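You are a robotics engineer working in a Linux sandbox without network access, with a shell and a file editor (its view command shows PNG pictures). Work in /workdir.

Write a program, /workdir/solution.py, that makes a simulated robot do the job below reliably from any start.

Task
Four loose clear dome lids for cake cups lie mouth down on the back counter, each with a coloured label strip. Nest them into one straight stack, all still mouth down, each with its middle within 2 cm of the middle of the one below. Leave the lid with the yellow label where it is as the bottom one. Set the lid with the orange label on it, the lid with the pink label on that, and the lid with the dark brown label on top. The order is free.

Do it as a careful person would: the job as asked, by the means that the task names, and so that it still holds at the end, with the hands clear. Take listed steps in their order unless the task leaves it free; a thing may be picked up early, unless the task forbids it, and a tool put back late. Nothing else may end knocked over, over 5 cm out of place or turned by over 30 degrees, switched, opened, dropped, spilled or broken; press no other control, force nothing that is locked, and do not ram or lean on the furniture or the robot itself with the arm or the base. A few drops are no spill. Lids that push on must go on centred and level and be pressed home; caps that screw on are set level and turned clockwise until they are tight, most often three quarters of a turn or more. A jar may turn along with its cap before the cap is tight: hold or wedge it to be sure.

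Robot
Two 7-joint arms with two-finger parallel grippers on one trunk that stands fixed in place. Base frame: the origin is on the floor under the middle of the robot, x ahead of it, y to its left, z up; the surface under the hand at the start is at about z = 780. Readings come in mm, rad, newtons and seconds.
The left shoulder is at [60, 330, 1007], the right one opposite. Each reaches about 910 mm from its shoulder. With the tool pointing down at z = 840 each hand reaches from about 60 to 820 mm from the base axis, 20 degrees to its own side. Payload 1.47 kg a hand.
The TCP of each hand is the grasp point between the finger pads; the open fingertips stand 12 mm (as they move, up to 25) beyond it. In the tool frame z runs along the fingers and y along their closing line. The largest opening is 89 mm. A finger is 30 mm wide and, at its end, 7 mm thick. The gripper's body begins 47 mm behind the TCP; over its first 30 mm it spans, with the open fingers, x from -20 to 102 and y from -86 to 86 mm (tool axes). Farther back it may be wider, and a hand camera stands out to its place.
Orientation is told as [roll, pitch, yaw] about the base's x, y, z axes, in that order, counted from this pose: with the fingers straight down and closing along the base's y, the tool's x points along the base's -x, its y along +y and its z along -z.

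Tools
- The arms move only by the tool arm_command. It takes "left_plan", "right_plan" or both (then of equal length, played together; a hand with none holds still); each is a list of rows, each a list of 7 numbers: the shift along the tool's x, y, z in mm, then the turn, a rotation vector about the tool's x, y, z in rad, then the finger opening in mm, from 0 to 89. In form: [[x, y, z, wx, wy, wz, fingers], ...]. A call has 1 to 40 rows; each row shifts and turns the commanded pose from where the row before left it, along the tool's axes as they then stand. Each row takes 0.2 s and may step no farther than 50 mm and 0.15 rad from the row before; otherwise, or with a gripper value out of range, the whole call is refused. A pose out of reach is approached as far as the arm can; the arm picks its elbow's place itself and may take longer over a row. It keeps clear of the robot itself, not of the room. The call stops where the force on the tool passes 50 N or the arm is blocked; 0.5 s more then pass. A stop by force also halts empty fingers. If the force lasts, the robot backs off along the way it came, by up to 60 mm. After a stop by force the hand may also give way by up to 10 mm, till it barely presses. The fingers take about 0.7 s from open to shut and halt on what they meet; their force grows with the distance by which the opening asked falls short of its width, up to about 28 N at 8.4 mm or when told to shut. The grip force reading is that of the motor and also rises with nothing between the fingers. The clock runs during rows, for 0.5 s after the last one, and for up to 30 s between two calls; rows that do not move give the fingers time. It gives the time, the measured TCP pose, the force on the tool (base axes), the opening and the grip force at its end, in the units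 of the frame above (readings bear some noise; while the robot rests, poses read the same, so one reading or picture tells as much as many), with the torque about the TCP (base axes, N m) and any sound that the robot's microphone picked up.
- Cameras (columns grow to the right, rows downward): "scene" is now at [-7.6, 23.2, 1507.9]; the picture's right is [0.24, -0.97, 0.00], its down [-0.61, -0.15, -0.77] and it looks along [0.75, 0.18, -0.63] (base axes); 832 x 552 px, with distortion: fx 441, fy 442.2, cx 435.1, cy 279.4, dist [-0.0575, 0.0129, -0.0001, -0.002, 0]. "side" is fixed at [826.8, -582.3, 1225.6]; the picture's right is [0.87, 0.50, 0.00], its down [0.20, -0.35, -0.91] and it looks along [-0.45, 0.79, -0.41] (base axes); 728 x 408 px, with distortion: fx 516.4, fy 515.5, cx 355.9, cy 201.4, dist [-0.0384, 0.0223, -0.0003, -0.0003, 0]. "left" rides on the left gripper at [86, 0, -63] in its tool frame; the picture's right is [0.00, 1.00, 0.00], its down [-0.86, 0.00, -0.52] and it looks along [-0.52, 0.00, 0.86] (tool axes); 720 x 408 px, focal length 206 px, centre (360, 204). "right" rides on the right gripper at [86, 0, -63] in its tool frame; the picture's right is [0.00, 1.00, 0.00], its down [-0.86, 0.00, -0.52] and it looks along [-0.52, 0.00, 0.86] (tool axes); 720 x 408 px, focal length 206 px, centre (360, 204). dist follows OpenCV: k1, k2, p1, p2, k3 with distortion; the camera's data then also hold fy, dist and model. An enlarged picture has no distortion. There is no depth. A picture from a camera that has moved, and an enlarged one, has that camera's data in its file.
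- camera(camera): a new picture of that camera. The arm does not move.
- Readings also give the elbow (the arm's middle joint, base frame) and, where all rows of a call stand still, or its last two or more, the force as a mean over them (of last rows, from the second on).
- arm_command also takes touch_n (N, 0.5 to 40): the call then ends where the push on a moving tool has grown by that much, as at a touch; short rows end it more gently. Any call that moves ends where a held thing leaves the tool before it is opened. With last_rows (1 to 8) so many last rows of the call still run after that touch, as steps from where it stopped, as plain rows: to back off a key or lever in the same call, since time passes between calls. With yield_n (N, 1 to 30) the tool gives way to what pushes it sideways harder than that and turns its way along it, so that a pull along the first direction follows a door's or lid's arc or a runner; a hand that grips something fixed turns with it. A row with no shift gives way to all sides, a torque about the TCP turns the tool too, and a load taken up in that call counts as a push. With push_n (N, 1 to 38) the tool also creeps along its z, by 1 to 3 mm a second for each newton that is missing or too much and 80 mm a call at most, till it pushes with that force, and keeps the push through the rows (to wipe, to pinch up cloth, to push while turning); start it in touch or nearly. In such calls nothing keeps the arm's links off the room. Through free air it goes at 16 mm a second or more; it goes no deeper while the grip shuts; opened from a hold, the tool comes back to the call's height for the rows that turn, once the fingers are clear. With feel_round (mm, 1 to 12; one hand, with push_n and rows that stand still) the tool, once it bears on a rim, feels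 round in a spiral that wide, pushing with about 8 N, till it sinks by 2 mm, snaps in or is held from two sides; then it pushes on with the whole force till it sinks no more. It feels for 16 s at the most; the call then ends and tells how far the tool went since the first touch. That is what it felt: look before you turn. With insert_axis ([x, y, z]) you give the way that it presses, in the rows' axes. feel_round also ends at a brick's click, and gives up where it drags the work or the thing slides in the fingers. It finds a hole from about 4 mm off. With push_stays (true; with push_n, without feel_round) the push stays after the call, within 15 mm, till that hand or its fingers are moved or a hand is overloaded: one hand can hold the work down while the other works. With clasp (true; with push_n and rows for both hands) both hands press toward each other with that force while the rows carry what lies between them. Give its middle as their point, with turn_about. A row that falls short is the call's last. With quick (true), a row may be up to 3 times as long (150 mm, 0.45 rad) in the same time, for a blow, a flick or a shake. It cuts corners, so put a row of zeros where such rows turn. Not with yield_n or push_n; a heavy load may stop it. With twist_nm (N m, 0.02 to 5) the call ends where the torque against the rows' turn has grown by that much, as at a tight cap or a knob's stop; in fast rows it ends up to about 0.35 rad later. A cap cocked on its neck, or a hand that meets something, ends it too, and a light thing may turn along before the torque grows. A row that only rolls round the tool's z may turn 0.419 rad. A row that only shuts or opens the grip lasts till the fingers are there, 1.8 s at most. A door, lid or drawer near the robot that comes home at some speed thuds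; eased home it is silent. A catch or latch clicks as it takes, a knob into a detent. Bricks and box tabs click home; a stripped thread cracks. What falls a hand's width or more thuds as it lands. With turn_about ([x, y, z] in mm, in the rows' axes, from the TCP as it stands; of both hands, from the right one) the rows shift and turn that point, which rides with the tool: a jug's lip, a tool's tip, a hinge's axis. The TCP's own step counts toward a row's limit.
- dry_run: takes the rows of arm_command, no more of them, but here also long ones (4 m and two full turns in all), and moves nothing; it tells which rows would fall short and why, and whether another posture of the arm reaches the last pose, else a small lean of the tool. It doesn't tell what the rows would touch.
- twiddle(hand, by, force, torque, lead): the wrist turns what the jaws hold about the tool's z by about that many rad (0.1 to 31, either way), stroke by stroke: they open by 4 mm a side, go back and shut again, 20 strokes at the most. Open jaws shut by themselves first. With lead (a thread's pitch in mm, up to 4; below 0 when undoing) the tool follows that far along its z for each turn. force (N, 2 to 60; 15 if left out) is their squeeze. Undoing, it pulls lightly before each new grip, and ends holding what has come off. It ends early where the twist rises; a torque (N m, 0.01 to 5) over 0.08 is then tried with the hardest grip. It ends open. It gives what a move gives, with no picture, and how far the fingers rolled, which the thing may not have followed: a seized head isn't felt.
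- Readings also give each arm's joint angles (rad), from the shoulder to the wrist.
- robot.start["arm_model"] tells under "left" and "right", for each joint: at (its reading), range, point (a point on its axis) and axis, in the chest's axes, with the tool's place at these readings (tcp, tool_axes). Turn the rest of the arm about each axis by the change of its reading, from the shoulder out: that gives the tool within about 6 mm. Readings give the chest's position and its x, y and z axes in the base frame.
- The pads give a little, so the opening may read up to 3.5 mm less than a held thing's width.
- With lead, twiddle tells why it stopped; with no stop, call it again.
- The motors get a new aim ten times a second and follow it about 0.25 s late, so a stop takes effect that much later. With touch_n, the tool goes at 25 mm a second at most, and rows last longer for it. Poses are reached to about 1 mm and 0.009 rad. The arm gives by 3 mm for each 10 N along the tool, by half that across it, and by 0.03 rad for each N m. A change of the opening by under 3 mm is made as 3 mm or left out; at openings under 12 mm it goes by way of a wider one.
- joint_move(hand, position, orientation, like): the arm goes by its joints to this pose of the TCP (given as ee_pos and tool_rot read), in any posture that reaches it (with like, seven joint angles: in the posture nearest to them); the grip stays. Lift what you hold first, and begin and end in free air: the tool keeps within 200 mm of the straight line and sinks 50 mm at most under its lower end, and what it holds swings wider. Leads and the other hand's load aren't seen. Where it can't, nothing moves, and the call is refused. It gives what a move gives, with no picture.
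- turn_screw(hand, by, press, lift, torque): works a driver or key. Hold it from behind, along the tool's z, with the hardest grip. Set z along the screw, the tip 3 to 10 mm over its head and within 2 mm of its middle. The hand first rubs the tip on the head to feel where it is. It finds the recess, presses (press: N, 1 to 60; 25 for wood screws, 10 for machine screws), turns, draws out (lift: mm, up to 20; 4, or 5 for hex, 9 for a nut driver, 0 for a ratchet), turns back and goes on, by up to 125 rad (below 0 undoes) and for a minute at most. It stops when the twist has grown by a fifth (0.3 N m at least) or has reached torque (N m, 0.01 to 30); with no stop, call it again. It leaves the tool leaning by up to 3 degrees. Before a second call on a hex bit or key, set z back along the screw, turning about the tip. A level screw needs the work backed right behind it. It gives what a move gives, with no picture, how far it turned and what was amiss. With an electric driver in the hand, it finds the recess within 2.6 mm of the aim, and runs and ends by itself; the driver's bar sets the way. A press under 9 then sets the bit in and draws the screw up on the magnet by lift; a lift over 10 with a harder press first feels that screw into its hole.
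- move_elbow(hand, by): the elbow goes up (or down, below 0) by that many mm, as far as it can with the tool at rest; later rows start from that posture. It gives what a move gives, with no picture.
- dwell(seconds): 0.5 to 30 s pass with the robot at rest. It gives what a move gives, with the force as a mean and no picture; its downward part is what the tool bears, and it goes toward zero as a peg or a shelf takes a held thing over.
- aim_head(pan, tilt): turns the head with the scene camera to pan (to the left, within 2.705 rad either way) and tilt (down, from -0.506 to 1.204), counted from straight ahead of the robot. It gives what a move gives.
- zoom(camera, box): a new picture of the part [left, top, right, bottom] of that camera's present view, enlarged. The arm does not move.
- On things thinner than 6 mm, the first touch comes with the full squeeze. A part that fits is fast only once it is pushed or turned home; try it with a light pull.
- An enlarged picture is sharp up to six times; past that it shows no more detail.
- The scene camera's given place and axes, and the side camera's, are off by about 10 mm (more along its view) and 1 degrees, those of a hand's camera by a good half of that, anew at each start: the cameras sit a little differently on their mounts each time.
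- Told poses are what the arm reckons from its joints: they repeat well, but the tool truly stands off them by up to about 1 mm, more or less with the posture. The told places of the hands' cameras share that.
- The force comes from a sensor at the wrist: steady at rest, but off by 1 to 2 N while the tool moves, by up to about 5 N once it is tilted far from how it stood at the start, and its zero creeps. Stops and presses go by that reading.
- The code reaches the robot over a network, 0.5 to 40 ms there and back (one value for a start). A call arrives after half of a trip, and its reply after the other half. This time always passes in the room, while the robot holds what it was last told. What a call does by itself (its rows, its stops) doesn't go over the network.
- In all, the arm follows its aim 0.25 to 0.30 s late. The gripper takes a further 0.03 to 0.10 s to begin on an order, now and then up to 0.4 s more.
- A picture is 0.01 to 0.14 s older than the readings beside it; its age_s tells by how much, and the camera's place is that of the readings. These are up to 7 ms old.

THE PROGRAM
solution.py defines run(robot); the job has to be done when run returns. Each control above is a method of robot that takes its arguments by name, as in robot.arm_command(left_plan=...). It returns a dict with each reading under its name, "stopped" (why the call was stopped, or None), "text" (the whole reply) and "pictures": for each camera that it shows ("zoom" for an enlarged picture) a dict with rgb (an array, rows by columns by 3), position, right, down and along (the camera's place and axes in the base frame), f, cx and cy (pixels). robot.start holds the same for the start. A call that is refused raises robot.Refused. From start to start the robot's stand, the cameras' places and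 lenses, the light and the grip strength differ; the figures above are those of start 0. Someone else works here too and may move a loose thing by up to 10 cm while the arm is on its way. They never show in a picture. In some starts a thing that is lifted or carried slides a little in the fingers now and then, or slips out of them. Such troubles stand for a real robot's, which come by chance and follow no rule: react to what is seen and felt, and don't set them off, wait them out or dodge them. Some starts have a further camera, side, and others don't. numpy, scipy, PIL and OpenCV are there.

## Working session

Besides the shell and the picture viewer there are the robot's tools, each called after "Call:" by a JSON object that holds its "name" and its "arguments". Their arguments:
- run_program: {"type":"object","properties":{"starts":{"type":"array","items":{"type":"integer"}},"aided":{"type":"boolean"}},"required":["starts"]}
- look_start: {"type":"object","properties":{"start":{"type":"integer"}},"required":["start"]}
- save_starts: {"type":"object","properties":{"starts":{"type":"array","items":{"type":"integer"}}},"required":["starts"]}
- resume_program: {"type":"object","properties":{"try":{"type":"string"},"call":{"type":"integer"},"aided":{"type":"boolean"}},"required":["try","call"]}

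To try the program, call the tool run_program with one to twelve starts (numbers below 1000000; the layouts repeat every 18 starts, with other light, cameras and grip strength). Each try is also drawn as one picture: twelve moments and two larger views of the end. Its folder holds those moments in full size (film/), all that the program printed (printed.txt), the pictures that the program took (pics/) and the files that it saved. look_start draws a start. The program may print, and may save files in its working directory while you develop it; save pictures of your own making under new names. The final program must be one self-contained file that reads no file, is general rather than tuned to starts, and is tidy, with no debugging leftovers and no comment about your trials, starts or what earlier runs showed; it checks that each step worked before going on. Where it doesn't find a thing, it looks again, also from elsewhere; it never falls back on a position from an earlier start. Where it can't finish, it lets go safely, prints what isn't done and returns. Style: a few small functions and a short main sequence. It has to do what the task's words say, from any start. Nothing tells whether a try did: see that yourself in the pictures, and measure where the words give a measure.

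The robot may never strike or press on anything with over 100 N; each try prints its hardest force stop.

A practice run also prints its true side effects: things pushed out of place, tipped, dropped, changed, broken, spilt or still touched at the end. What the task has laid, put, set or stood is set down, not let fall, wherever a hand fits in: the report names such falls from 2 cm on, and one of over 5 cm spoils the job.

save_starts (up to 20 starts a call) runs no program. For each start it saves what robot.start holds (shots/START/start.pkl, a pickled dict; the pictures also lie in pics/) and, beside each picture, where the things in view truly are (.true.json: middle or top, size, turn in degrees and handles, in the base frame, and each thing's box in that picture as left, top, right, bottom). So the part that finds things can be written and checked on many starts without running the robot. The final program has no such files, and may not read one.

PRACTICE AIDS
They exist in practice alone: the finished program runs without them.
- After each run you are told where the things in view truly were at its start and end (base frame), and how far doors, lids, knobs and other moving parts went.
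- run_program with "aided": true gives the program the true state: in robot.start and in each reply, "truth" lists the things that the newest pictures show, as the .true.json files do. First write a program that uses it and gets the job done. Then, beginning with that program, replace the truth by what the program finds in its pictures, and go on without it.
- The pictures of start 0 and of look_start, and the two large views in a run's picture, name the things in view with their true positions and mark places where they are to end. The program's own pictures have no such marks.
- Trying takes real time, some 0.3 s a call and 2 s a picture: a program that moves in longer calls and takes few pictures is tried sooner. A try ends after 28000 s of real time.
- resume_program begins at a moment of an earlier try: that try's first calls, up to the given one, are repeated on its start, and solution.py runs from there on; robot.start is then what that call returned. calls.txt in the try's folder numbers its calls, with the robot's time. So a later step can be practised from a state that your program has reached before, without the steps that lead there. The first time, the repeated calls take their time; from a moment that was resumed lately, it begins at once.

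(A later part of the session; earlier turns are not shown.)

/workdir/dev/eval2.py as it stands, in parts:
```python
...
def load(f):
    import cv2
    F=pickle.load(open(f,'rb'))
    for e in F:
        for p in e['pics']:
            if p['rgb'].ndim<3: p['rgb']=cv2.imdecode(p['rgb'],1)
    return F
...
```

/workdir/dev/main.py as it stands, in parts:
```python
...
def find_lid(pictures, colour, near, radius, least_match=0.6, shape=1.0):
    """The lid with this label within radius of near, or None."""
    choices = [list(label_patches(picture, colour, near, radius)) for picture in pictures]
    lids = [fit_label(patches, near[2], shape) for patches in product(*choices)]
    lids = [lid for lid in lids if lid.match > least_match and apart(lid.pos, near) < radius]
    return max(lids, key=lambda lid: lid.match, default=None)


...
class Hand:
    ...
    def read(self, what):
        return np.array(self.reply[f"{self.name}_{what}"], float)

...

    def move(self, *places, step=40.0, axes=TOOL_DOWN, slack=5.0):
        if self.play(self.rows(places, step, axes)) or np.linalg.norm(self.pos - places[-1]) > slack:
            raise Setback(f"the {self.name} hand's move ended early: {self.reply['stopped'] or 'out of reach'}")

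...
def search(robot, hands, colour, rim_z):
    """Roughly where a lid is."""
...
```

View /workdir/runs/039_start12107/film.png

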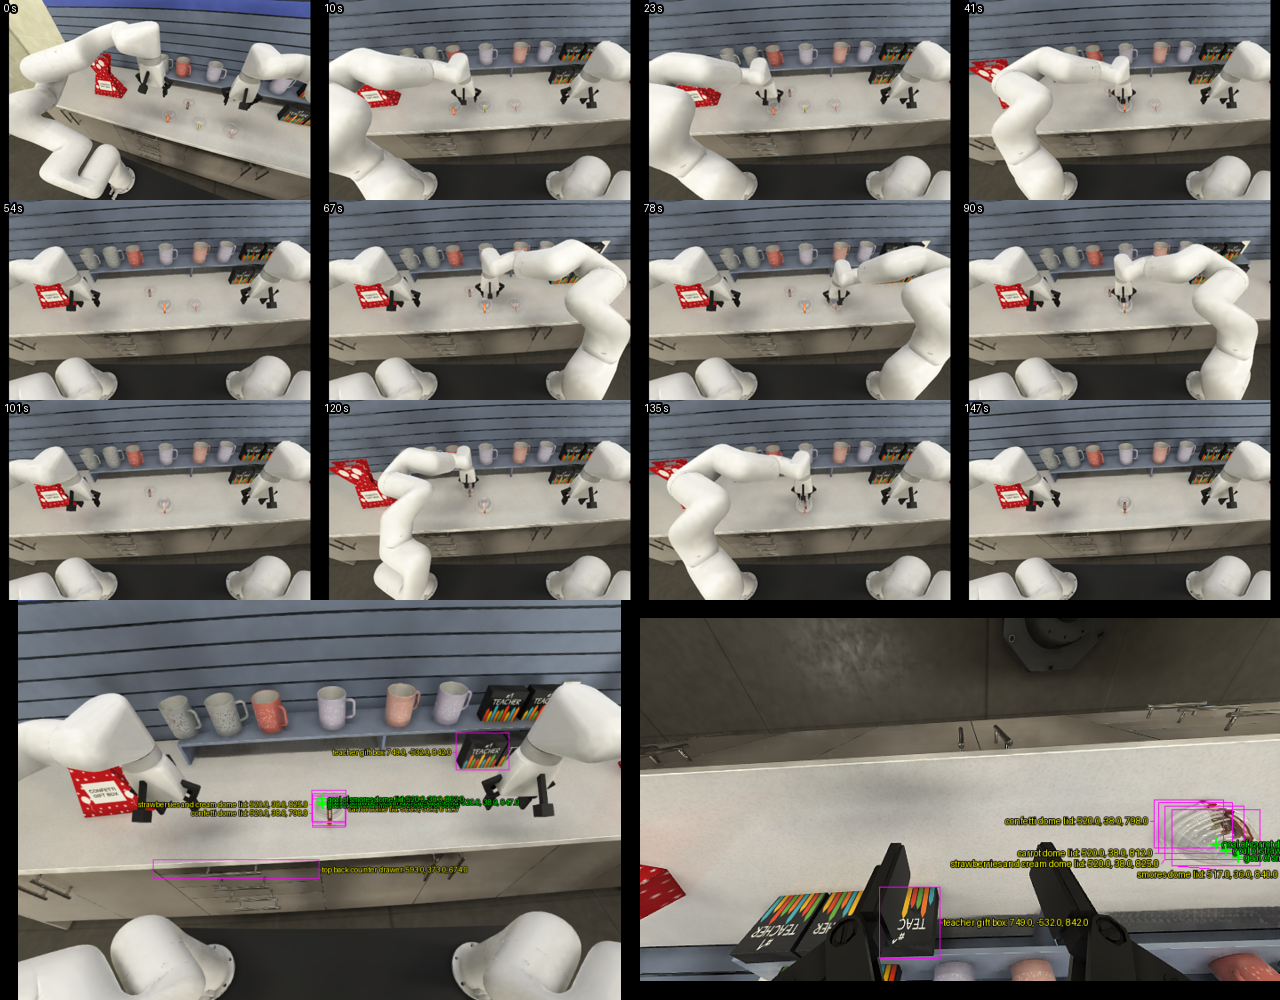

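```bash
cd /workdir && cp dev/main.py dev/main_v5.py && cat dev/main.py dev/log.py > solution.py
```

```text
(no output)
```

Call:
{"name": "run_program", "arguments": {"starts": [7062,12107], "aided": true}}

```text
start 7062: the program ran to its end; ended at 150 s after 125 calls; force stops 0; side effects: none; picture: runs/040_start7062/film.png
truly, at the start (base frame, mm): carrot dome lid middle [553.0, 274.0, 798.0], turned -88.0 degrees; confetti dome lid middle [559.0, 74.0, 798.0], turned -88.0 degrees; strawberries and cream dome lid middle [565.0, -126.0, 798.0], turned -88.0 degrees; smores dome lid middle [706.0, 179.0, 798.0], turned -88.0 degrees; top back counter drawer middle [639.0, 408.0, 674.0], slid to 0.0 (shut 0.0, open 475.0)
truly, at the end (base frame, mm): carrot dome lid middle [559.0, 74.0, 812.0], turned -88.0 degrees; confetti dome lid middle [559.0, 74.0, 798.0], turned -88.0 degrees; strawberries and cream dome lid middle [559.0, 74.0, 825.0], turned -88.0 degrees; smores dome lid middle [559.0, 74.0, 839.0], turned -88.0 degrees; top back counter drawer middle [639.0, 408.0, 674.0], slid to 0.0 (shut 0.0, open 475.0); teacher gift box middle [777.0, -501.0, 842.0], turned -88.0 degrees
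truly, parts that move: top back counter drawer slides from 0 (shut) to 475 (open) mm: 0 at the start, 0 to 0 on the way, 0 at the end; upper middle back counter drawer slides from 0 (shut) to 475 (open) mm: 0 at the start, 0 to 0 on the way, 0 at the end; lower middle back counter drawer slides from 0 (shut) to 475 (open) mm: 0 at the start, 0 to 0 on the way, 0 at the end; left gift cupboard door turns from 0 (shut) to 94 (open) degrees: 0 at the start, 0 to 0 on the way, 0 at the end
> set_on / > set_on / > set_on / Done: the lids are nested.

start 12107: the program ran to its end; ended at 145 s after 125 calls; force stops 0; side effects: none; picture: runs/040_start12107/film.png
truly, at the start (base frame, mm): carrot dome lid middle [509.0, 238.0, 798.0], turned -87.0 degrees; confetti dome lid middle [519.0, 38.0, 798.0], turned -87.0 degrees; strawberries and cream dome lid middle [530.0, -161.0, 798.0], turned -87.0 degrees; smores dome lid middle [664.0, 146.0, 798.0], turned -87.0 degrees; dotted jumbo gift mug middle [878.0, 6.0, 948.0], turned -97.0 degrees; dotted jumbo gift mug middle [901.0, -247.0, 948.0], turned -67.0 degrees
truly, at the end (base frame, mm): carrot dome lid middle [519.0, 38.0, 812.0], turned -87.0 degrees; confetti dome lid middle [519.0, 38.0, 798.0], turned -87.0 degrees; strawberries and cream dome lid middle [519.0, 38.0, 825.0], turned -87.0 degrees; smores dome lid middle [519.0, 38.0, 839.0], turned -87.0 degrees; top back counter drawer middle [593.0, 373.0, 674.0], slid to 0.0 (shut 0.0, open 475.0); teacher gift box middle [749.0, -532.0, 842.0], turned -87.0 degrees
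truly, parts that move: top back counter drawer slides from 0 (shut) to 475 (open) mm: 0 at the start, 0 to 0 on the way, 0 at the end; upper middle back counter drawer slides from 0 (shut) to 475 (open) mm: 0 at the start, 0 to 0 on the way, 0 at the end; lower middle back counter drawer slides from 0 (shut) to 475 (open) mm: 0 at the start, 0 to 0 on the way, 0 at the end; left gift cupboard door turns from 0 (shut) to 94 (open) degrees: 0 at the start, 0 to 0 on the way, 0 at the end
> set_on / > set_on / > set_on / Done: the lids are nested.
```

```bash
cd /workdir && cp dev/main.py solution.py; grep -B6 -A6 "out of reach" runs/040_start7062/log.txt | cut -c1-170; echo ====; tail -28 runs/040_start12107/log.txt | cut -c1-200; echo; grep -h "FIND two" runs/040_start12107/log.txt
```

```text
====
103 t118.1 arm_c l [663.7, 143.5, 850.1] op39.8 gf0.0 Fz-0.2  
104 t120.2 arm_c l [663.6, 143.5, 841.2] op39.8 gf0.0 Fz-0.2 stopped in row 8 (left hand): TOUCH 
105 t121.0 arm_c l [663.6, 143.5, 847.0] op39.8 gf0.0 Fz-0.3  
106 t122.2 arm_c l [663.5, 143.5, 847.0] op77.2 gf0.0 Fz-0.2  
107 t123.3 arm_c l [663.6, 144.1, 832.4] op77.6 gf0.0 Fz0.1  
108 t126.7 arm_c l [664.6, 142.9, 836.3] op51.1 gf7.4 Fz4.7  brown:(664, 143, 780, 3, 1)
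109 t127.6 arm_c l [664.6, 142.7, 836.4] op49.5 gf11.6 Fz4.5  
> set_on
110 t129.8 arm_c l [517.5, 158.9, 877.5] op49.5 gf11.2 Fz-0.1  brown:(517, 159, 821, 5, 1)
111 zoom left 
   FIND held brown [516.9 158.4 822.9] tilt 0.1 m 0.94 ERR [-0.1 -0.6  1.9] true tilt 1
112 zoom left 
   FIND side pink [517.9  40.8 811. ] tilt 0.1 m 0.96 ERR [-1.1  2.8  4. ] true tilt 0
113 t132.1 arm_c l [519.8, 37.6, 899.6] op49.1 gf6.3 Fz-0.4  brown:(519, 38, 843, 11, 0)
114 t134.1 arm_c l [518.8, 37.6, 890.3] op49.1 gf6.3 Fz0.2  brown:(518, 37, 834, 10, 0)
115 t135.0 arm_c l [519.3, 37.4, 890.7] op53.4 gf0.0 Fz-0.2  brown:(517, 38, 823, 5, 3)
116 t136.6 arm_c l [519.7, 38.3, 883.6] op53.4 gf0.1 Fz-0.3  brown:(519, 38, 821, 3, 0)
117 t137.6 arm_c l [519.7, 38.3, 883.5] op77.6 gf0.0 Fz-0.2  
118 t138.3 arm_c l [519.7, 38.3, 883.5] op77.6 gf0.1 Fz-0.1  
119 t139.3 arm_c l [510.5, 37.7, 903.9] op77.6 gf0.0 Fz-0.5  
120 t140.4 arm_c l [518.2, 2.5, 905.5] op77.6 gf0.0 Fz-0.1  
121 zoom left 
122 t141.9 arm_c l [518.8, 72.1, 905.3] op77.6 gf0.0 Fz-0.2  
123 zoom left 
   FIND two brown [518.   36.4 819. ] tilt 3.2 m 0.92 ERR [ 0.  -1.4 -2.1] true tilt 0
124 t143.3 arm_c l [500.4, 71.3, 950.3] op77.6 gf0.0 Fz0.0  
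125 t145.1 joint l [379.9, 399.9, 1000.1] op77.6 gf0.0 Fz-0.4  
Done: the lids are nested.

   FIND two orange [509.2 236.4 779.8] tilt 0.9 m 0.96 ERR [ 0.4 -1.4 -0.2] true tilt 0
   FIND two yellow [519.2  37.9 779.9] tilt 1.1 m 0.97 ERR [ 0.6 -0.2 -0.1] true tilt 0
   FIND two orange [509.1 236.3 780.7] tilt 0.9 m 0.96 ERR [ 0.1 -1.5  0.7] true tilt 0
   FIND two orange [518.6  35.9 792.7] tilt 2.2 m 0.97 ERR [ 0.2 -1.6 -1.3] true tilt 0
   FIND two pink [ 528.8 -161.8  779.9] tilt 1.1 m 0.93 ERR [-0.9 -0.7 -0.1] true tilt 0
   FIND two orange [518.   37.1 792. ] tilt 2.8 m 0.97 ERR [-0.2 -0.5 -2. ] true tilt 0
   FIND two pink [ 528.9 -160.8  780.3] tilt 1.0 m 0.96 ERR [-0.8  0.1  0.2] true tilt 0
   FIND two pink [517.7  37.1 806.7] tilt 2.0 m 0.94 ERR [-0.7 -0.6 -0.4] true tilt 0
   FIND two brown [664.  144.5 778.9] tilt 1.3 m 0.98 ERR [ 0.3 -1.3 -1.1] true tilt 0
   FIND two pink [518.6  37.1 807.3] tilt 1.5 m 0.91 ERR [ 0.1 -0.8  0.2] true tilt 0
   FIND two brown [663.8 143.8 780.3] tilt 1.3 m 0.97 ERR [-0.  -1.9  0.3] true tilt 0
   FIND two brown [518.   36.4 819. ] tilt 3.2 m 0.92 ERR [ 0.  -1.4 -2.1] true tilt 0
```

```bash
cd /workdir && python - <<'E'
import glob,re
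out=[]
for f in sorted(glob.glob('runs/03[3567]*/log.txt')+glob.glob('runs/040*/log.txt')):
    L=open(f).read().split('\n'); T={}
    for i,l in enumerate(L):
        if l.startswith('> set_on'):
            T0=dict(T)
            seg=L[i+1:i+13]
            h=[x for x in seg if 'FIND held' in x]
            if not h or any('Setback' in x or 'SHIFT' in x for x in seg): continue
            c=h[0].split()[2]; cur=T0.get(c); ys=[]
            for x in seg:
                if ' arm_c ' in x:
                    m=re.search(c+r':\((.*?)\)',x)
                    if m: cur=eval(m[1])
                    ys.append((cur[3] if cur else None,cur[4] if cur else None,re.search(r'gf([\d.]+)',x)[1]))
            print(f[5:17],c[:3],'y0',T0.get(c,[0,0,0,'?'])[3],'base',T0.get('yellow',[0,0,0,'?'])[3],' '.join(f'{a}/{b}/{g}' for a,b,g in ys[:6]))
        for m in re.finditer(r'(\w+):\((.*?)\)',l): T[m[1]]=eval(m[2])
E
python - <<'E'
import sys,json,glob,numpy as np; sys.path.insert(0,'/workdir/dev')
import main as M
from PIL import Image
fs=sorted(glob.glob('/workdir/runs/039_start12107/pics/*zoom.png'))[-2:]
P=[]
for f in fs:
    d=json.load(open(f[:-3]+'json')); d['rgb']=np.array(Image.open(f).convert('RGB')); d['position']=np.array(d['position']); P.append(d)
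l=M.find_lid(P,'brown',np.array([519,38,820.]),200); print(l.pos,l.axis,l.tilt,np.degrees(l.yaw),l.match)
E
```

```text
033_start10/ ora y0 ? base ? 6/1/11.0 6/1/11.2 6/0/10.8 5/1/0.0 5/1/0.1 5/1/0.0
033_start10/ pin y0 6 base ? 6/1/12.0 6/1/11.8 6/1/11.9 5/4/0.1 5/0/0.1 5/0/0.1
033_start10/ bro y0 ? base ? 6/0/11.0 6/0/10.7 6/0/11.0 5/1/0.0 5/1/0.1 5/1/0.1
033_start16/ ora y0 ? base ? 0/0/9.8 0/0/9.2 0/0/9.3 -1/0/0.1 -1/0/0.0 -1/0/0.0
033_start16/ pin y0 ? base ? 0/0/10.0 0/0/10.8 0/0/9.9 -1/0/0.0 -1/0/0.1 -1/0/0.1
033_start16/ bro y0 ? base ? -1/0/8.8 -1/0/9.4 0/0/9.5 -1/0/0.0 -1/0/0.0 -1/0/0.1
033_start24/ ora y0 ? base ? 2/0/10.7 2/0/11.1 2/0/10.6 2/0/0.0 2/0/0.1 2/0/0.0
033_start24/ pin y0 11 base ? 12/1/8.8 12/1/8.9 12/1/9.3 9/5/0.0 6/5/0.0 6/5/0.0
033_start24/ bro y0 ? base ? 2/0/9.4 4/0/9.5 5/1/9.3 2/0/0.1 2/0/0.0 2/0/0.0
033_start4/l ora y0 ? base ? 6/1/9.3 9/0/8.3 9/1/7.9 5/2/0.1 5/0/0.0 5/0/0.0
033_start4/l pin y0 5 base ? 6/0/8.3 6/0/8.6 5/0/9.0 5/1/0.1 5/1/0.1 5/1/0.1
033_start4/l bro y0 5 base ? 5/1/9.0 8/0/7.0 9/1/7.0 5/2/0.0 5/0/0.1 5/0/0.0
033_start40/ ora y0 ? base ? 5/1/12.6 5/0/11.4 5/1/12.1 5/1/0.0 5/1/0.1 5/1/0.0
033_start40/ pin y0 ? base ? 5/1/11.5 6/1/11.2 5/1/11.3 5/1/0.0 5/1/0.0 5/1/0.0
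033_start40/ bro y0 6 base ? 6/1/11.9 6/2/11.7 6/1/11.6 5/0/0.0 5/0/0.0 5/0/0.1
033_start43/ ora y0 6 base ? 6/0/10.7 6/0/10.4 6/0/10.6 5/1/0.0 5/1/0.0 5/1/0.0
033_start43/ pin y0 6 base ? 5/1/11.2 5/0/11.4 5/0/11.5 6/4/0.1 6/1/0.0 6/1/0.1
033_start43/ bro y0 ? base ? 6/0/11.0 6/0/10.4 6/0/10.2 6/1/0.0 6/1/0.1 6/1/0.0
033_start58/ ora y0 5 base ? 5/1/11.4 5/1/11.5 5/1/11.0 5/2/0.0 5/0/0.0 5/0/0.1
033_start58/ pin y0 ? base ? 5/0/10.8 5/0/10.8 5/0/10.8 5/3/0.0 5/0/0.1 5/0/0.1
033_start58/ bro y0 ? base ? 5/0/11.2 6/0/10.8 5/0/8.2 5/3/0.1 5/0/0.1 5/0/0.0
033_start6/l ora y0 ? base ? 2/0/11.3 2/0/11.1 2/0/11.3 2/1/0.0 2/1/0.0 2/1/0.1
033_start6/l pin y0 2 base ? 2/0/10.8 2/1/10.3 2/0/11.4 2/0/0.0
033_start6/l bro y0 ? base ? 2/0/10.3 2/0/9.9 2/0/10.3 2/1/0.1 2/0/0.2 2/0/0.0
033_start68/ ora y0 ? base ? 0/1/10.8 -26/0/0.1 -26/0/0.1
033_start68/ ora y0 -24 base -1 -22/0/13.4 -23/0/8.1 -23/1/8.2 -19/9/0.1 -15/12/0.1 -11/13/0.1
033_start68/ ora y0 -2 base -7 -1/1/11.3 -1/1/12.4 -1/1/10.7 -7/1/0.1 -7/1/0.0 -7/1/0.0
033_start68/ pin y0 ? base -7 -1/1/10.6 0/1/10.8 0/1/11.0 -7/0/0.0 -7/0/0.1 -7/0/0.1
033_start68/ bro y0 ? base -7 0/1/11.1 -3/0/9.2 -3/0/9.1 -7/3/0.1 -7/0/0.1 -7/0/0.1
033_start75/ ora y0 ? base ? 0/0/9.4 -1/1/9.0 0/1/9.2 0/2/0.1 0/0/0.1 0/0/0.2
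033_start75/ pin y0 ? base ? -1/1/9.4 -1/1/9.3 -1/1/9.1 0/1/0.1 0/1/0.1 0/1/0.0
033_start75/ bro y0 ? base ? -1/0/9.0 -1/0/9.0 -1/0/9.5 0/3/0.0 0/0/0.1 0/0/0.0
035_start19/ pin y0 15 base ? 7/0/9.2 6/0/9.2 7/0/9.6 5/0/0.1 5/0/0.1 5/0/0.1
035_start20/ ora y0 11 base ? 4/1/10.6 4/1/10.2 4/1/10.2 3/3/0.0 3/0/0.1 3/0/0.0
035_start21/ ora y0 4 base -1 0/0/9.0 -1/0/9.4 0/0/8.9 -1/0/0.2 -1/0/0.2 -1/0/0.1
035_start21/ pin y0 -10 base -1 -8/0/6.6 -7/0/6.8 -7/0/7.9 -2/3/0.1 -1/0/0.0 -1/0/0.1
035_start21/ bro y0 -2 base -1 -7/1/7.7 -7/0/6.8 -7/0/7.3 -1/2/0.0 -1/0/0.0 -1/0/0.0
035_start22/ ora y0 -33 base ? 6/0/9.1 6/0/9.5 6/0/9.7 5/1/0.1 5/1/0.0 5/1/0.1
035_start22/ pin y0 9 base 5 5/1/10.6 5/1/9.2 5/1/9.5 5/1/0.0 5/1/0.0 5/1/0.1
035_start23/ pin y0 3 base 1 3/1/9.9 4/1/9.7 3/1/9.9 2/2/0.1 2/2/0.0 2/2/0.1
035_start27/ pin y0 0 base 2 1/0/8.5 0/0/8.3 1/0/8.9 2/0/0.1 2/0/0.0 2/0/0.1
035_start33/ ora y0 -18 base -7 -7/1/11.2 -7/1/10.7 -7/1/11.4 -7/1/0.1 -7/1/0.1 -7/1/0.1
035_start33/ pin y0 -15 base -7 -9/1/8.1 -9/0/8.3 -9/0/8.7 -7/0/0.0 -7/0/0.0 -7/0/0.1
035_start35/ ora y0 19 base ? 8/1/9.9 8/1/9.4 8/1/9.7 7/0/0.0 7/0/0.1 7/0/0.1
035_start35/ pin y0 7 base ? 8/1/8.6 8/1/8.6 8/1/8.7 7/0/0.2 7/0/0.0 7/0/0.0
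036_start18/ pin y0 4 base ? 3/1/10.1 4/0/9.5 4/0/9.6 3/1/0.1 3/1/0.0 3/1/0.1
036_start19/ pin y0 13 base ? 7/1/9.4 6/1/10.1 7/0/10.2 5/1/0.0 5/1/0.1 5/1/0.0
036_start19/ bro y0 10 base ? 6/1/9.8 6/0/10.2 6/0/9.9 4/2/0.1 5/0/0.0 5/0/0.0
036_start20/ ora y0 2 base ? 2/0/10.9 3/0/10.8 3/0/10.9 2/1/0.1 2/1/0.1 2/1/0.0
036_start20/ pin y0 4 base 5 6/1/10.5 9/0/9.2 9/0/8.8 5/0/0.1 5/0/0.0 5/0/0.0
036_start25/ pin y0 34 base 6 9/1/8.5 9/0/8.2 9/0/8.6 6/0/0.0 6/0/0.2 6/0/0.2
036_start25/ bro y0 11 base 5 5/1/11.7 7/0/10.0 7/0/9.7 5/3/0.1 5/0/0.1 5/0/0.0
036_start27/ pin y0 2 base 2 2/0/9.4 2/0/9.8 2/0/9.1 2/0/0.1 2/0/0.0 2/0/0.0
036_start35/ ora y0 3 base 7 7/1/8.4 7/0/9.0 7/0/8.6 7/0/0.0 7/0/0.0 7/0/0.0
036_start35/ pin y0 21 base 7 8/0/9.6 8/0/9.0 8/0/9.7 7/0/0.0 7/0/0.0 7/0/0.1
036_start35/ bro y0 -2 base 7 8/1/8.6 8/1/8.6 8/1/8.4 7/0/0.0 7/0/0.0 7/0/0.1
036_start36/ pin y0 7 base 2 3/1/10.3 6/0/8.1 7/0/8.1 2/1/0.2 2/1/0.1 2/1/0.0
036_start36/ bro y0 -3 base 2 1/0/9.5 2/0/9.7 2/0/10.1 2/1/0.1 2/1/0.1 2/1/0.0
036_start39/ bro y0 12 base 16 18/0/27.6 18/0/27.9 18/0/27.9 18/0/1.7 18/0/0.7 16/1/0.0
037_start41/ ora y0 -1 base ? 1/1/8.3 4/0/8.3 4/0/8.3 0/1/0.0 0/0/0.0 0/0/0.1
037_start41/ bro y0 -9 base ? -1/0/9.3 -1/0/8.8 -1/0/9.0 0/0/0.1 0/0/0.1 0/0/0.0
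037_start42/ ora y0 2 base ? 3/0/11.1 4/0/11.0 3/0/11.0 2/1/0.0 2/1/0.2 2/1/0.1
037_start42/ pin y0 2 base ? 2/0/12.2 2/1/11.7 2/1/11.4 2/2/0.0 2/0/0.0 2/0/0.1
037_start42/ bro y0 2 base ? 1/1/11.3 2/0/11.3 1/0/11.3 2/1/0.1 2/1/0.1 2/1/0.1
037_start44/ ora y0 5 base ? 4/0/8.8 4/0/7.0 4/0/7.7 1/2/0.0 1/0/0.1 1/0/0.1
037_start45/ pin y0 0 base ? 0/1/10.6 0/0/9.8 0/0/9.8 0/1/0.0 0/1/0.1 0/1/0.0
037_start47/ bro y0 2 base ? 3/1/11.4 4/1/10.7 4/1/10.4 3/2/0.1 3/0/0.0 3/0/0.1
037_start49/ ora y0 -1 base ? 0/1/10.3 0/1/10.2 0/1/10.0 -1/0/0.0 -1/0/0.2 -1/0/0.1
037_start49/ bro y0 -1 base ? -1/1/10.3 -1/0/9.2 -1/0/10.0 -1/1/0.0 -1/1/0.0 -1/1/0.0
040_start121 ora y0 3 base ? 5/0/10.6 5/0/8.4 5/0/7.9 3/1/0.0 3/1/0.1 3/1/0.0
040_start121 pin y0 ? base ? 2/1/10.5 2/0/9.0 2/0/8.5 3/2/0.0 3/0/0.1 3/0/0.1
040_start121 bro y0 3 base ? 5/1/11.2 11/0/6.3 10/0/6.3 5/3/0.0 3/0/0.1 3/0/0.0
040_start706 ora y0 ? base ? 3/1/10.3 3/0/10.1 3/0/10.3 2/0/0.0 2/0/0.1 2/0/0.1
040_start706 pin y0 2 base ? 2/1/8.3 1/0/8.0 1/1/8.0 2/0/0.1 2/0/0.1 2/0/0.1
040_start706 bro y0 ? base ? 1/0/10.0 1/0/9.7 1/0/9.7 2/0/0.1 2/0/0.0 2/0/0.1
[516.92505119  30.76398212 814.14919622] [-0.03023186 -0.03986993  0.99874743] 2.8680353025018137 4.331085771397417 0.9445954455273775
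```

```bash
cd /workdir && sed -i 's/axes=TOOL_DOWN, slack=5.0):/axes=TOOL_DOWN, slack=9.0):/' dev/main.py && diff dev/main.py dev/main_v5.py; cp dev/main.py solution.py && python -c "import solution; print([s%18 for s in (120,221,322,423,524,625,726,827,928,1029,1130,1231)])"
```

```text
295c295
<     def move(self, *places, step=40.0, axes=TOOL_DOWN, slack=9.0):
---
>     def move(self, *places, step=40.0, axes=TOOL_DOWN, slack=5.0):
[12, 5, 16, 9, 2, 13, 6, 17, 10, 3, 14, 7]
```

Call:
{"name": "run_program", "arguments": {"starts": [120,221,322,423,524,625,726,827,928,1029,1130,1231]}}

```text
start 120: the program ran to its end; ended at 138 s after 125 calls; force stops 0; side effects: none; picture: runs/041_start120/film.png
truly, at the start (base frame, mm): carrot dome lid middle [506.0, 224.0, 798.0], turned -88.0 degrees; confetti dome lid middle [514.0, 24.0, 798.0], turned -88.0 degrees; strawberries and cream dome lid middle [523.0, -175.0, 798.0], turned -88.0 degrees; smores dome lid middle [660.0, 131.0, 798.0], turned -88.0 degrees
truly, at the end (base frame, mm): carrot dome lid middle [514.0, 24.0, 812.0], turned -87.0 degrees; confetti dome lid middle [514.0, 24.0, 798.0], turned -87.0 degrees; strawberries and cream dome lid middle [514.0, 24.0, 825.0], turned -87.0 degrees; smores dome lid middle [514.0, 24.0, 839.0], turned -87.0 degrees; top back counter drawer middle [591.0, 359.0, 674.0], slid to 0.0 (shut 0.0, open 475.0); teacher gift box middle [738.0, -548.0, 842.0], turned -88.0 degrees; wide gift box middle [583.0, 772.0, 945.0], turned -84.0 degrees
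truly, parts that move: top back counter drawer slides from 0 (shut) to 475 (open) mm: 0 at the start, 0 to 0 on the way, 0 at the end; upper middle back counter drawer slides from 0 (shut) to 475 (open) mm: 0 at the start, 0 to 0 on the way, 0 at the end; lower middle back counter drawer slides from 0 (shut) to 475 (open) mm: 0 at the start, 0 to 0 on the way, 0 at the end; left gift cupboard door turns from 0 (shut) to 94 (open) degrees: 0 at the start, 0 to 0 on the way, 0 at the end
Done: the lids are nested.

start 221: the program ran to its end; ended at 139 s after 126 calls; force stops 0; side effects: none; picture: runs/041_start221/film.png
truly, at the start (base frame, mm): carrot dome lid middle [545.0, 216.0, 798.0], turned -90.0 degrees; confetti dome lid middle [544.0, 16.0, 798.0], turned -90.0 degrees; strawberries and cream dome lid middle [543.0, -184.0, 798.0], turned -90.0 degrees; smores dome lid middle [695.0, 116.0, 798.0], turned -90.0 degrees
truly, at the end (base frame, mm): carrot dome lid middle [544.0, 16.0, 812.0], turned -90.0 degrees; confetti dome lid middle [544.0, 16.0, 798.0], turned -90.0 degrees; strawberries and cream dome lid middle [544.0, 16.0, 825.0], turned -90.0 degrees; smores dome lid middle [544.0, 16.0, 839.0], turned -90.0 degrees; top back counter drawer middle [636.0, 347.0, 674.0], slid to 0.0 (shut 0.0, open 475.0); teacher gift box middle [742.0, -566.0, 842.0], turned -90.0 degrees
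truly, parts that move: top back counter drawer slides from 0 (shut) to 475 (open) mm: 0 at the start, 0 to 0 on the way, 0 at the end; upper middle back counter drawer slides from 0 (shut) to 475 (open) mm: 0 at the start, 0 to 0 on the way, 0 at the end; lower middle back counter drawer slides from 0 (shut) to 475 (open) mm: 0 at the start, 0 to 0 on the way, 0 at the end; left gift cupboard door turns from 0 (shut) to 94 (open) degrees: 0 at the start, 0 to 0 on the way, 0 at the end
Done: the lids are nested.

start 322: the program ran to its end; ended at 144 s after 126 calls; force stops 0; side effects: none; picture: runs/041_start322/film.png
truly, at the start (base frame, mm): carrot dome lid middle [536.0, 205.0, 798.0], turned -91.0 degrees; confetti dome lid middle [534.0, 5.0, 798.0], turned -91.0 degrees; strawberries and cream dome lid middle [532.0, -195.0, 798.0], turned -91.0 degrees; smores dome lid middle [685.0, 104.0, 798.0], turned -91.0 degrees; top back counter drawer middle [628.0, 335.0, 674.0], slid to 0.0 (shut 0.0, open 475.0); dotted jumbo gift mug middle [885.0, 192.0, 948.0], turned -126.0 degrees
truly, at the end (base frame, mm): carrot dome lid middle [534.0, 5.0, 812.0], turned -90.0 degrees; confetti dome lid middle [534.0, 5.0, 798.0], turned -90.0 degrees; strawberries and cream dome lid middle [534.0, 5.0, 825.0], turned -90.0 degrees; smores dome lid middle [534.0, 5.0, 839.0], turned -90.0 degrees; top back counter drawer middle [628.0, 335.0, 674.0], slid to 0.0 (shut 0.0, open 475.0); teacher gift box middle [729.0, -578.0, 842.0], turned -91.0 degrees
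truly, parts that move: top back counter drawer slides from 0 (shut) to 475 (open) mm: 0 at the start, 0 to 0 on the way, 0 at the end; upper middle back counter drawer slides from 0 (shut) to 475 (open) mm: 0 at the start, 0 to 0 on the way, 0 at the end; lower middle back counter drawer slides from 0 (shut) to 475 (open) mm: 0 at the start, 0 to 0 on the way, 0 at the end; left gift cupboard door turns from 0 (shut) to 94 (open) degrees: 0 at the start, 0 to 0 on the way, 0 at the end
Done: the lids are nested.

start 423: the program ran to its end; ended at 137 s after 127 calls; force stops 0; side effects: none; picture: runs/041_start423/film.png
truly, at the start (base frame, mm): carrot dome lid middle [491.0, 185.0, 798.0], turned -90.0 degrees; confetti dome lid middle [490.0, -15.0, 798.0], turned -90.0 degrees; strawberries and cream dome lid middle [489.0, -215.0, 798.0], turned -90.0 degrees; smores dome lid middle [640.0, 84.0, 798.0], turned -90.0 degrees; top back counter drawer middle [582.0, 315.0, 674.0], slid to 0.0 (shut 0.0, open 475.0); dotted jumbo gift mug middle [840.0, 173.0, 948.0], turned -125.0 degrees; dotted jumbo gift mug middle [846.0, -68.0, 948.0], turned -100.0 degrees
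truly, at the end (base frame, mm): carrot dome lid middle [490.0, -16.0, 812.0], turned -91.0 degrees; confetti dome lid middle [490.0, -16.0, 798.0], turned -91.0 degrees; strawberries and cream dome lid middle [490.0, -16.0, 825.0], turned -91.0 degrees; smores dome lid middle [490.0, -16.0, 839.0], turned -91.0 degrees; top back counter drawer middle [582.0, 315.0, 674.0], slid to 0.0 (shut 0.0, open 475.0); teacher gift box middle [687.0, -598.0, 842.0], turned -90.0 degrees; wide gift box middle [593.0, 729.0, 945.0], turned -86.0 degrees
truly, parts that move: top back counter drawer slides from 0 (shut) to 475 (open) mm: 0 at the start, 0 to 0 on the way, 0 at the end; upper middle back counter drawer slides from 0 (shut) to 475 (open) mm: 0 at the start, 0 to 0 on the way, 0 at the end; lower middle back counter drawer slides from 0 (shut) to 475 (open) mm: 0 at the start, 0 to 0 on the way, 0 at the end; left gift cupboard door turns from 0 (shut) to 94 (open) degrees: 0 at the start, 0 to 0 on the way, 0 at the end
Done: the lids are nested.

start 524: the program ran to its end; ended at 144 s after 128 calls; force stops 0; side effects: none; picture: runs/041_start524/film.png
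truly, at the start (base frame, mm): carrot dome lid middle [506.0, 225.0, 798.0], turned -87.0 degrees; confetti dome lid middle [516.0, 26.0, 798.0], turned -87.0 degrees; strawberries and cream dome lid middle [525.0, -174.0, 798.0], turned -87.0 degrees; smores dome lid middle [661.0, 133.0, 798.0], turned -87.0 degrees; dotted jumbo gift mug middle [896.0, -261.0, 948.0], turned -67.0 degrees; top back counter drawer middle [590.0, 360.0, 674.0], slid to 0.0 (shut 0.0, open 475.0); dotted jumbo gift mug middle [855.0, 232.0, 948.0], turned -122.0 degrees; dotted jumbo gift mug middle [874.0, -8.0, 948.0], turned -97.0 degrees; teacher gift box middle [744.0, -545.0, 842.0], turned -87.0 degrees; dotted jumbo gift mug middle [863.0, 398.0, 948.0], turned -72.0 degrees; dotted jumbo gift mug middle [903.0, -455.0, 948.0], turned -77.0 degrees
truly, at the end (base frame, mm): carrot dome lid middle [516.0, 25.0, 812.0], turned -87.0 degrees; confetti dome lid middle [516.0, 25.0, 798.0], turned -87.0 degrees; strawberries and cream dome lid middle [516.0, 25.0, 825.0], turned -87.0 degrees; smores dome lid middle [516.0, 25.0, 839.0], turned -87.0 degrees; top back counter drawer middle [590.0, 360.0, 674.0], slid to 0.0 (shut 0.0, open 475.0); teacher gift box middle [744.0, -545.0, 842.0], turned -87.0 degrees; wide gift box middle [579.0, 774.0, 945.0], turned -83.0 degrees
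truly, parts that move: top back counter drawer slides from 0 (shut) to 475 (open) mm: 0 at the start, 0 to 0 on the way, 0 at the end; upper middle back counter drawer slides from 0 (shut) to 475 (open) mm: 0 at the start, 0 to 0 on the way, 0 at the end; lower middle back counter drawer slides from 0 (shut) to 475 (open) mm: 0 at the start, 0 to 0 on the way, 0 at the end; left gift cupboard door turns from 0 (shut) to 94 (open) degrees: 0 at the start, 0 to 0 on the way, 0 at the end
Done: the lids are nested.

start 625: the program ran to its end; ended at 136 s after 125 calls; force stops 0; side effects: none; picture: runs/041_start625/film.png
truly, at the start (base frame, mm): carrot dome lid middle [511.0, 235.0, 798.0], turned -91.0 degrees; confetti dome lid middle [508.0, 35.0, 798.0], turned -91.0 degrees; strawberries and cream dome lid middle [505.0, -165.0, 798.0], turned -91.0 degrees; smores dome lid middle [660.0, 132.0, 798.0], turned -91.0 degrees; top back counter drawer middle [603.0, 364.0, 674.0], slid to 0.0 (shut 0.0, open 475.0); dotted jumbo gift mug middle [864.0, -21.0, 948.0], turned -101.0 degrees; dotted jumbo gift mug middle [870.0, -275.0, 948.0], turned -71.0 degrees
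truly, at the end (base frame, mm): carrot dome lid middle [508.0, 35.0, 812.0], turned -91.0 degrees; confetti dome lid middle [508.0, 35.0, 798.0], turned -91.0 degrees; strawberries and cream dome lid middle [508.0, 35.0, 825.0], turned -91.0 degrees; smores dome lid middle [508.0, 35.0, 839.0], turned -91.0 degrees; teacher gift box middle [700.0, -549.0, 842.0], turned -91.0 degrees; top back counter drawer middle [603.0, 364.0, 674.0], slid to 0.0 (shut 0.0, open 475.0)
truly, parts that move: top back counter drawer slides from 0 (shut) to 475 (open) mm: 0 at the start, 0 to 0 on the way, 0 at the end; upper middle back counter drawer slides from 0 (shut) to 475 (open) mm: 0 at the start, 0 to 0 on the way, 0 at the end; lower middle back counter drawer slides from 0 (shut) to 475 (open) mm: 0 at the start, 0 to 0 on the way, 0 at the end; left gift cupboard door turns from 0 (shut) to 94 (open) degrees: 0 at the start, 0 to 0 on the way, 0 at the end
Done: the lids are nested.

start 726: the program ran to its end; ended at 146 s after 128 calls; force stops 0; side effects: none; picture: runs/041_start726/film.png
truly, at the start (base frame, mm): carrot dome lid middle [553.0, 274.0, 798.0], turned -88.0 degrees; confetti dome lid middle [559.0, 74.0, 798.0], turned -88.0 degrees; strawberries and cream dome lid middle [565.0, -126.0, 798.0], turned -88.0 degrees; smores dome lid middle [706.0, 179.0, 798.0], turned -88.0 degrees; top back counter drawer middle [639.0, 408.0, 674.0], slid to 0.0 (shut 0.0, open 475.0)
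truly, at the end (base frame, mm): carrot dome lid middle [559.0, 74.0, 812.0], turned -88.0 degrees; confetti dome lid middle [559.0, 74.0, 798.0], turned -88.0 degrees; strawberries and cream dome lid middle [559.0, 74.0, 825.0], turned -88.0 degrees; smores dome lid middle [559.0, 74.0, 839.0], turned -88.0 degrees; top back counter drawer middle [639.0, 408.0, 674.0], slid to 0.0 (shut 0.0, open 475.0); teacher gift box middle [777.0, -501.0, 842.0], turned -88.0 degrees
truly, parts that move: top back counter drawer slides from 0 (shut) to 475 (open) mm: 0 at the start, 0 to 0 on the way, 0 at the end; upper middle back counter drawer slides from 0 (shut) to 475 (open) mm: 0 at the start, 0 to 0 on the way, 0 at the end; lower middle back counter drawer slides from 0 (shut) to 475 (open) mm: 0 at the start, 0 to 0 on the way, 0 at the end; left gift cupboard door turns from 0 (shut) to 94 (open) degrees: 0 at the start, 0 to 0 on the way, 0 at the end
Done: the lids are nested.

start 827: the program ran to its end; ended at 139 s after 125 calls; force stops 0; side effects: none; picture: runs/041_start827/film.png
truly, at the start (base frame, mm): carrot dome lid middle [511.0, 302.0, 798.0], turned -84.0 degrees; confetti dome lid middle [533.0, 104.0, 798.0], turned -84.0 degrees; strawberries and cream dome lid middle [555.0, -95.0, 798.0], turned -84.0 degrees; smores dome lid middle [671.0, 219.0, 798.0], turned -84.0 degrees
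truly, at the end (base frame, mm): carrot dome lid middle [533.0, 103.0, 812.0], turned -84.0 degrees; confetti dome lid middle [533.0, 103.0, 798.0], turned -84.0 degrees; strawberries and cream dome lid middle [533.0, 103.0, 825.0], turned -84.0 degrees; smores dome lid middle [533.0, 103.0, 839.0], turned -84.0 degrees; top back counter drawer middle [587.0, 442.0, 674.0], slid to 0.0 (shut 0.0, open 475.0); teacher gift box middle [796.0, -452.0, 842.0], turned -84.0 degrees
truly, parts that move: top back counter drawer slides from 0 (shut) to 475 (open) mm: 0 at the start, 0 to 0 on the way, 0 at the end; upper middle back counter drawer slides from 0 (shut) to 475 (open) mm: 0 at the start, 0 to 0 on the way, 0 at the end; lower middle back counter drawer slides from 0 (shut) to 475 (open) mm: 0 at the start, 0 to 0 on the way, 0 at the end; left gift cupboard door turns from 0 (shut) to 94 (open) degrees: 0 at the start, 0 to 0 on the way, 0 at the end
Done: the lids are nested.

start 928: the program ran to its end; ended at 137 s after 125 calls; force stops 0; side effects: none; picture: runs/041_start928/film.png
truly, at the start (base frame, mm): carrot dome lid middle [490.0, 282.0, 798.0], turned -85.0 degrees; confetti dome lid middle [507.0, 83.0, 798.0], turned -85.0 degrees; strawberries and cream dome lid middle [525.0, -116.0, 798.0], turned -85.0 degrees; smores dome lid middle [648.0, 196.0, 798.0], turned -85.0 degrees
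truly, at the end (base frame, mm): carrot dome lid middle [508.0, 83.0, 812.0], turned -85.0 degrees; confetti dome lid middle [508.0, 83.0, 798.0], turned -85.0 degrees; strawberries and cream dome lid middle [508.0, 83.0, 825.0], turned -85.0 degrees; smores dome lid middle [508.0, 83.0, 839.0], turned -85.0 degrees; top back counter drawer middle [569.0, 421.0, 674.0], slid to 0.0 (shut 0.0, open 475.0); teacher gift box middle [757.0, -479.0, 842.0], turned -85.0 degrees
truly, parts that move: top back counter drawer slides from 0 (shut) to 475 (open) mm: 0 at the start, 0 to 0 on the way, 0 at the end; upper middle back counter drawer slides from 0 (shut) to 475 (open) mm: 0 at the start, 0 to 0 on the way, 0 at the end; lower middle back counter drawer slides from 0 (shut) to 475 (open) mm: 0 at the start, 0 to 0 on the way, 0 at the end; left gift cupboard door turns from 0 (shut) to 94 (open) degrees: 0 at the start, 0 to 0 on the way, 0 at the end
Done: the lids are nested.

start 1029: the program ran to its end; ended at 146 s after 125 calls; force stops 0; side effects: none; picture: runs/041_start1029/film.png
truly, at the start (base frame, mm): carrot dome lid middle [565.0, 259.0, 798.0], turned -91.0 degrees; confetti dome lid middle [563.0, 59.0, 798.0], turned -91.0 degrees; strawberries and cream dome lid middle [561.0, -141.0, 798.0], turned -91.0 degrees; smores dome lid middle [714.0, 157.0, 798.0], turned -91.0 degrees; top back counter drawer middle [656.0, 389.0, 674.0], slid to 0.0 (shut 0.0, open 475.0)
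truly, at the end (base frame, mm): carrot dome lid middle [563.0, 58.0, 812.0], turned -91.0 degrees; confetti dome lid middle [563.0, 58.0, 798.0], turned -91.0 degrees; strawberries and cream dome lid middle [563.0, 58.0, 825.0], turned -91.0 degrees; smores dome lid middle [563.0, 58.0, 839.0], turned -91.0 degrees; teacher gift box middle [757.0, -524.0, 842.0], turned -91.0 degrees; top back counter drawer middle [656.0, 389.0, 674.0], slid to 0.0 (shut 0.0, open 475.0)
truly, parts that move: top back counter drawer slides from 0 (shut) to 475 (open) mm: 0 at the start, 0 to 0 on the way, 0 at the end; upper middle back counter drawer slides from 0 (shut) to 475 (open) mm: 0 at the start, 0 to 0 on the way, 0 at the end; lower middle back counter drawer slides from 0 (shut) to 475 (open) mm: 0 at the start, 0 to 0 on the way, 0 at the end; left gift cupboard door turns from 0 (shut) to 94 (open) degrees: 0 at the start, 0 to 0 on the way, 0 at the end
Done: the lids are nested.

start 1130: the program ran to its end; ended at 144 s after 125 calls; force stops 0; side effects: none; picture: runs/041_start1130/film.png
truly, at the start (base frame, mm): carrot dome lid middle [538.0, 207.0, 798.0], turned -90.0 degrees; confetti dome lid middle [537.0, 7.0, 798.0], turned -90.0 degrees; strawberries and cream dome lid middle [536.0, -193.0, 798.0], turned -90.0 degrees; smores dome lid middle [688.0, 107.0, 798.0], turned -90.0 degrees; top back counter drawer middle [629.0, 338.0, 674.0], slid to 0.0 (shut 0.0, open 475.0)
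truly, at the end (base frame, mm): carrot dome lid middle [537.0, 7.0, 812.0], turned -90.0 degrees; confetti dome lid middle [537.0, 7.0, 798.0], turned -90.0 degrees; strawberries and cream dome lid middle [537.0, 7.0, 825.0], turned -90.0 degrees; smores dome lid middle [537.0, 7.0, 839.0], turned -90.0 degrees; top back counter drawer middle [629.0, 338.0, 674.0], slid to 0.0 (shut 0.0, open 475.0); teacher gift box middle [734.0, -575.0, 842.0], turned -90.0 degrees
truly, parts that move: top back counter drawer slides from 0 (shut) to 475 (open) mm: 0 at the start, 0 to 0 on the way, 0 at the end; upper middle back counter drawer slides from 0 (shut) to 475 (open) mm: 0 at the start, 0 to 0 on the way, 0 at the end; lower middle back counter drawer slides from 0 (shut) to 475 (open) mm: 0 at the start, 0 to 0 on the way, 0 at the end; left gift cupboard door turns from 0 (shut) to 94 (open) degrees: 0 at the start, 0 to 0 on the way, 0 at the end
Done: the lids are nested.

start 1231: the program ran to its end; ended at 142 s after 128 calls; force stops 0; side effects: none; picture: runs/041_start1231/film.png
truly, at the start (base frame, mm): carrot dome lid middle [472.0, 223.0, 798.0], turned -85.0 degrees; confetti dome lid middle [491.0, 23.0, 798.0], turned -85.0 degrees; strawberries and cream dome lid middle [510.0, -176.0, 798.0], turned -85.0 degrees; smores dome lid middle [631.0, 137.0, 798.0], turned -85.0 degrees
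truly, at the end (base frame, mm): carrot dome lid middle [491.0, 23.0, 812.0], turned -85.0 degrees; confetti dome lid middle [491.0, 23.0, 798.0], turned -85.0 degrees; strawberries and cream dome lid middle [491.0, 23.0, 825.0], turned -85.0 degrees; smores dome lid middle [491.0, 23.0, 839.0], turned -85.0 degrees; top back counter drawer middle [550.0, 361.0, 674.0], slid to 0.0 (shut 0.0, open 475.0); teacher gift box middle [744.0, -536.0, 842.0], turned -85.0 degrees; wide gift box middle [521.0, 774.0, 945.0], turned -81.0 degrees; dotted jumbo gift mug middle [821.0, 411.0, 948.0], turned -70.0 degrees
truly, parts that move: top back counter drawer slides from 0 (shut) to 475 (open) mm: 0 at the start, 0 to 0 on the way, 0 at the end; upper middle back counter drawer slides from 0 (shut) to 475 (open) mm: 0 at the start, 0 to 0 on the way, 0 at the end; lower middle back counter drawer slides from 0 (shut) to 475 (open) mm: 0 at the start, 0 to 0 on the way, 0 at the end; left gift cupboard door turns from 0 (shut) to 94 (open) degrees: 0 at the start, 0 to 0 on the way, 0 at the end
Done: the lids are nested.
```

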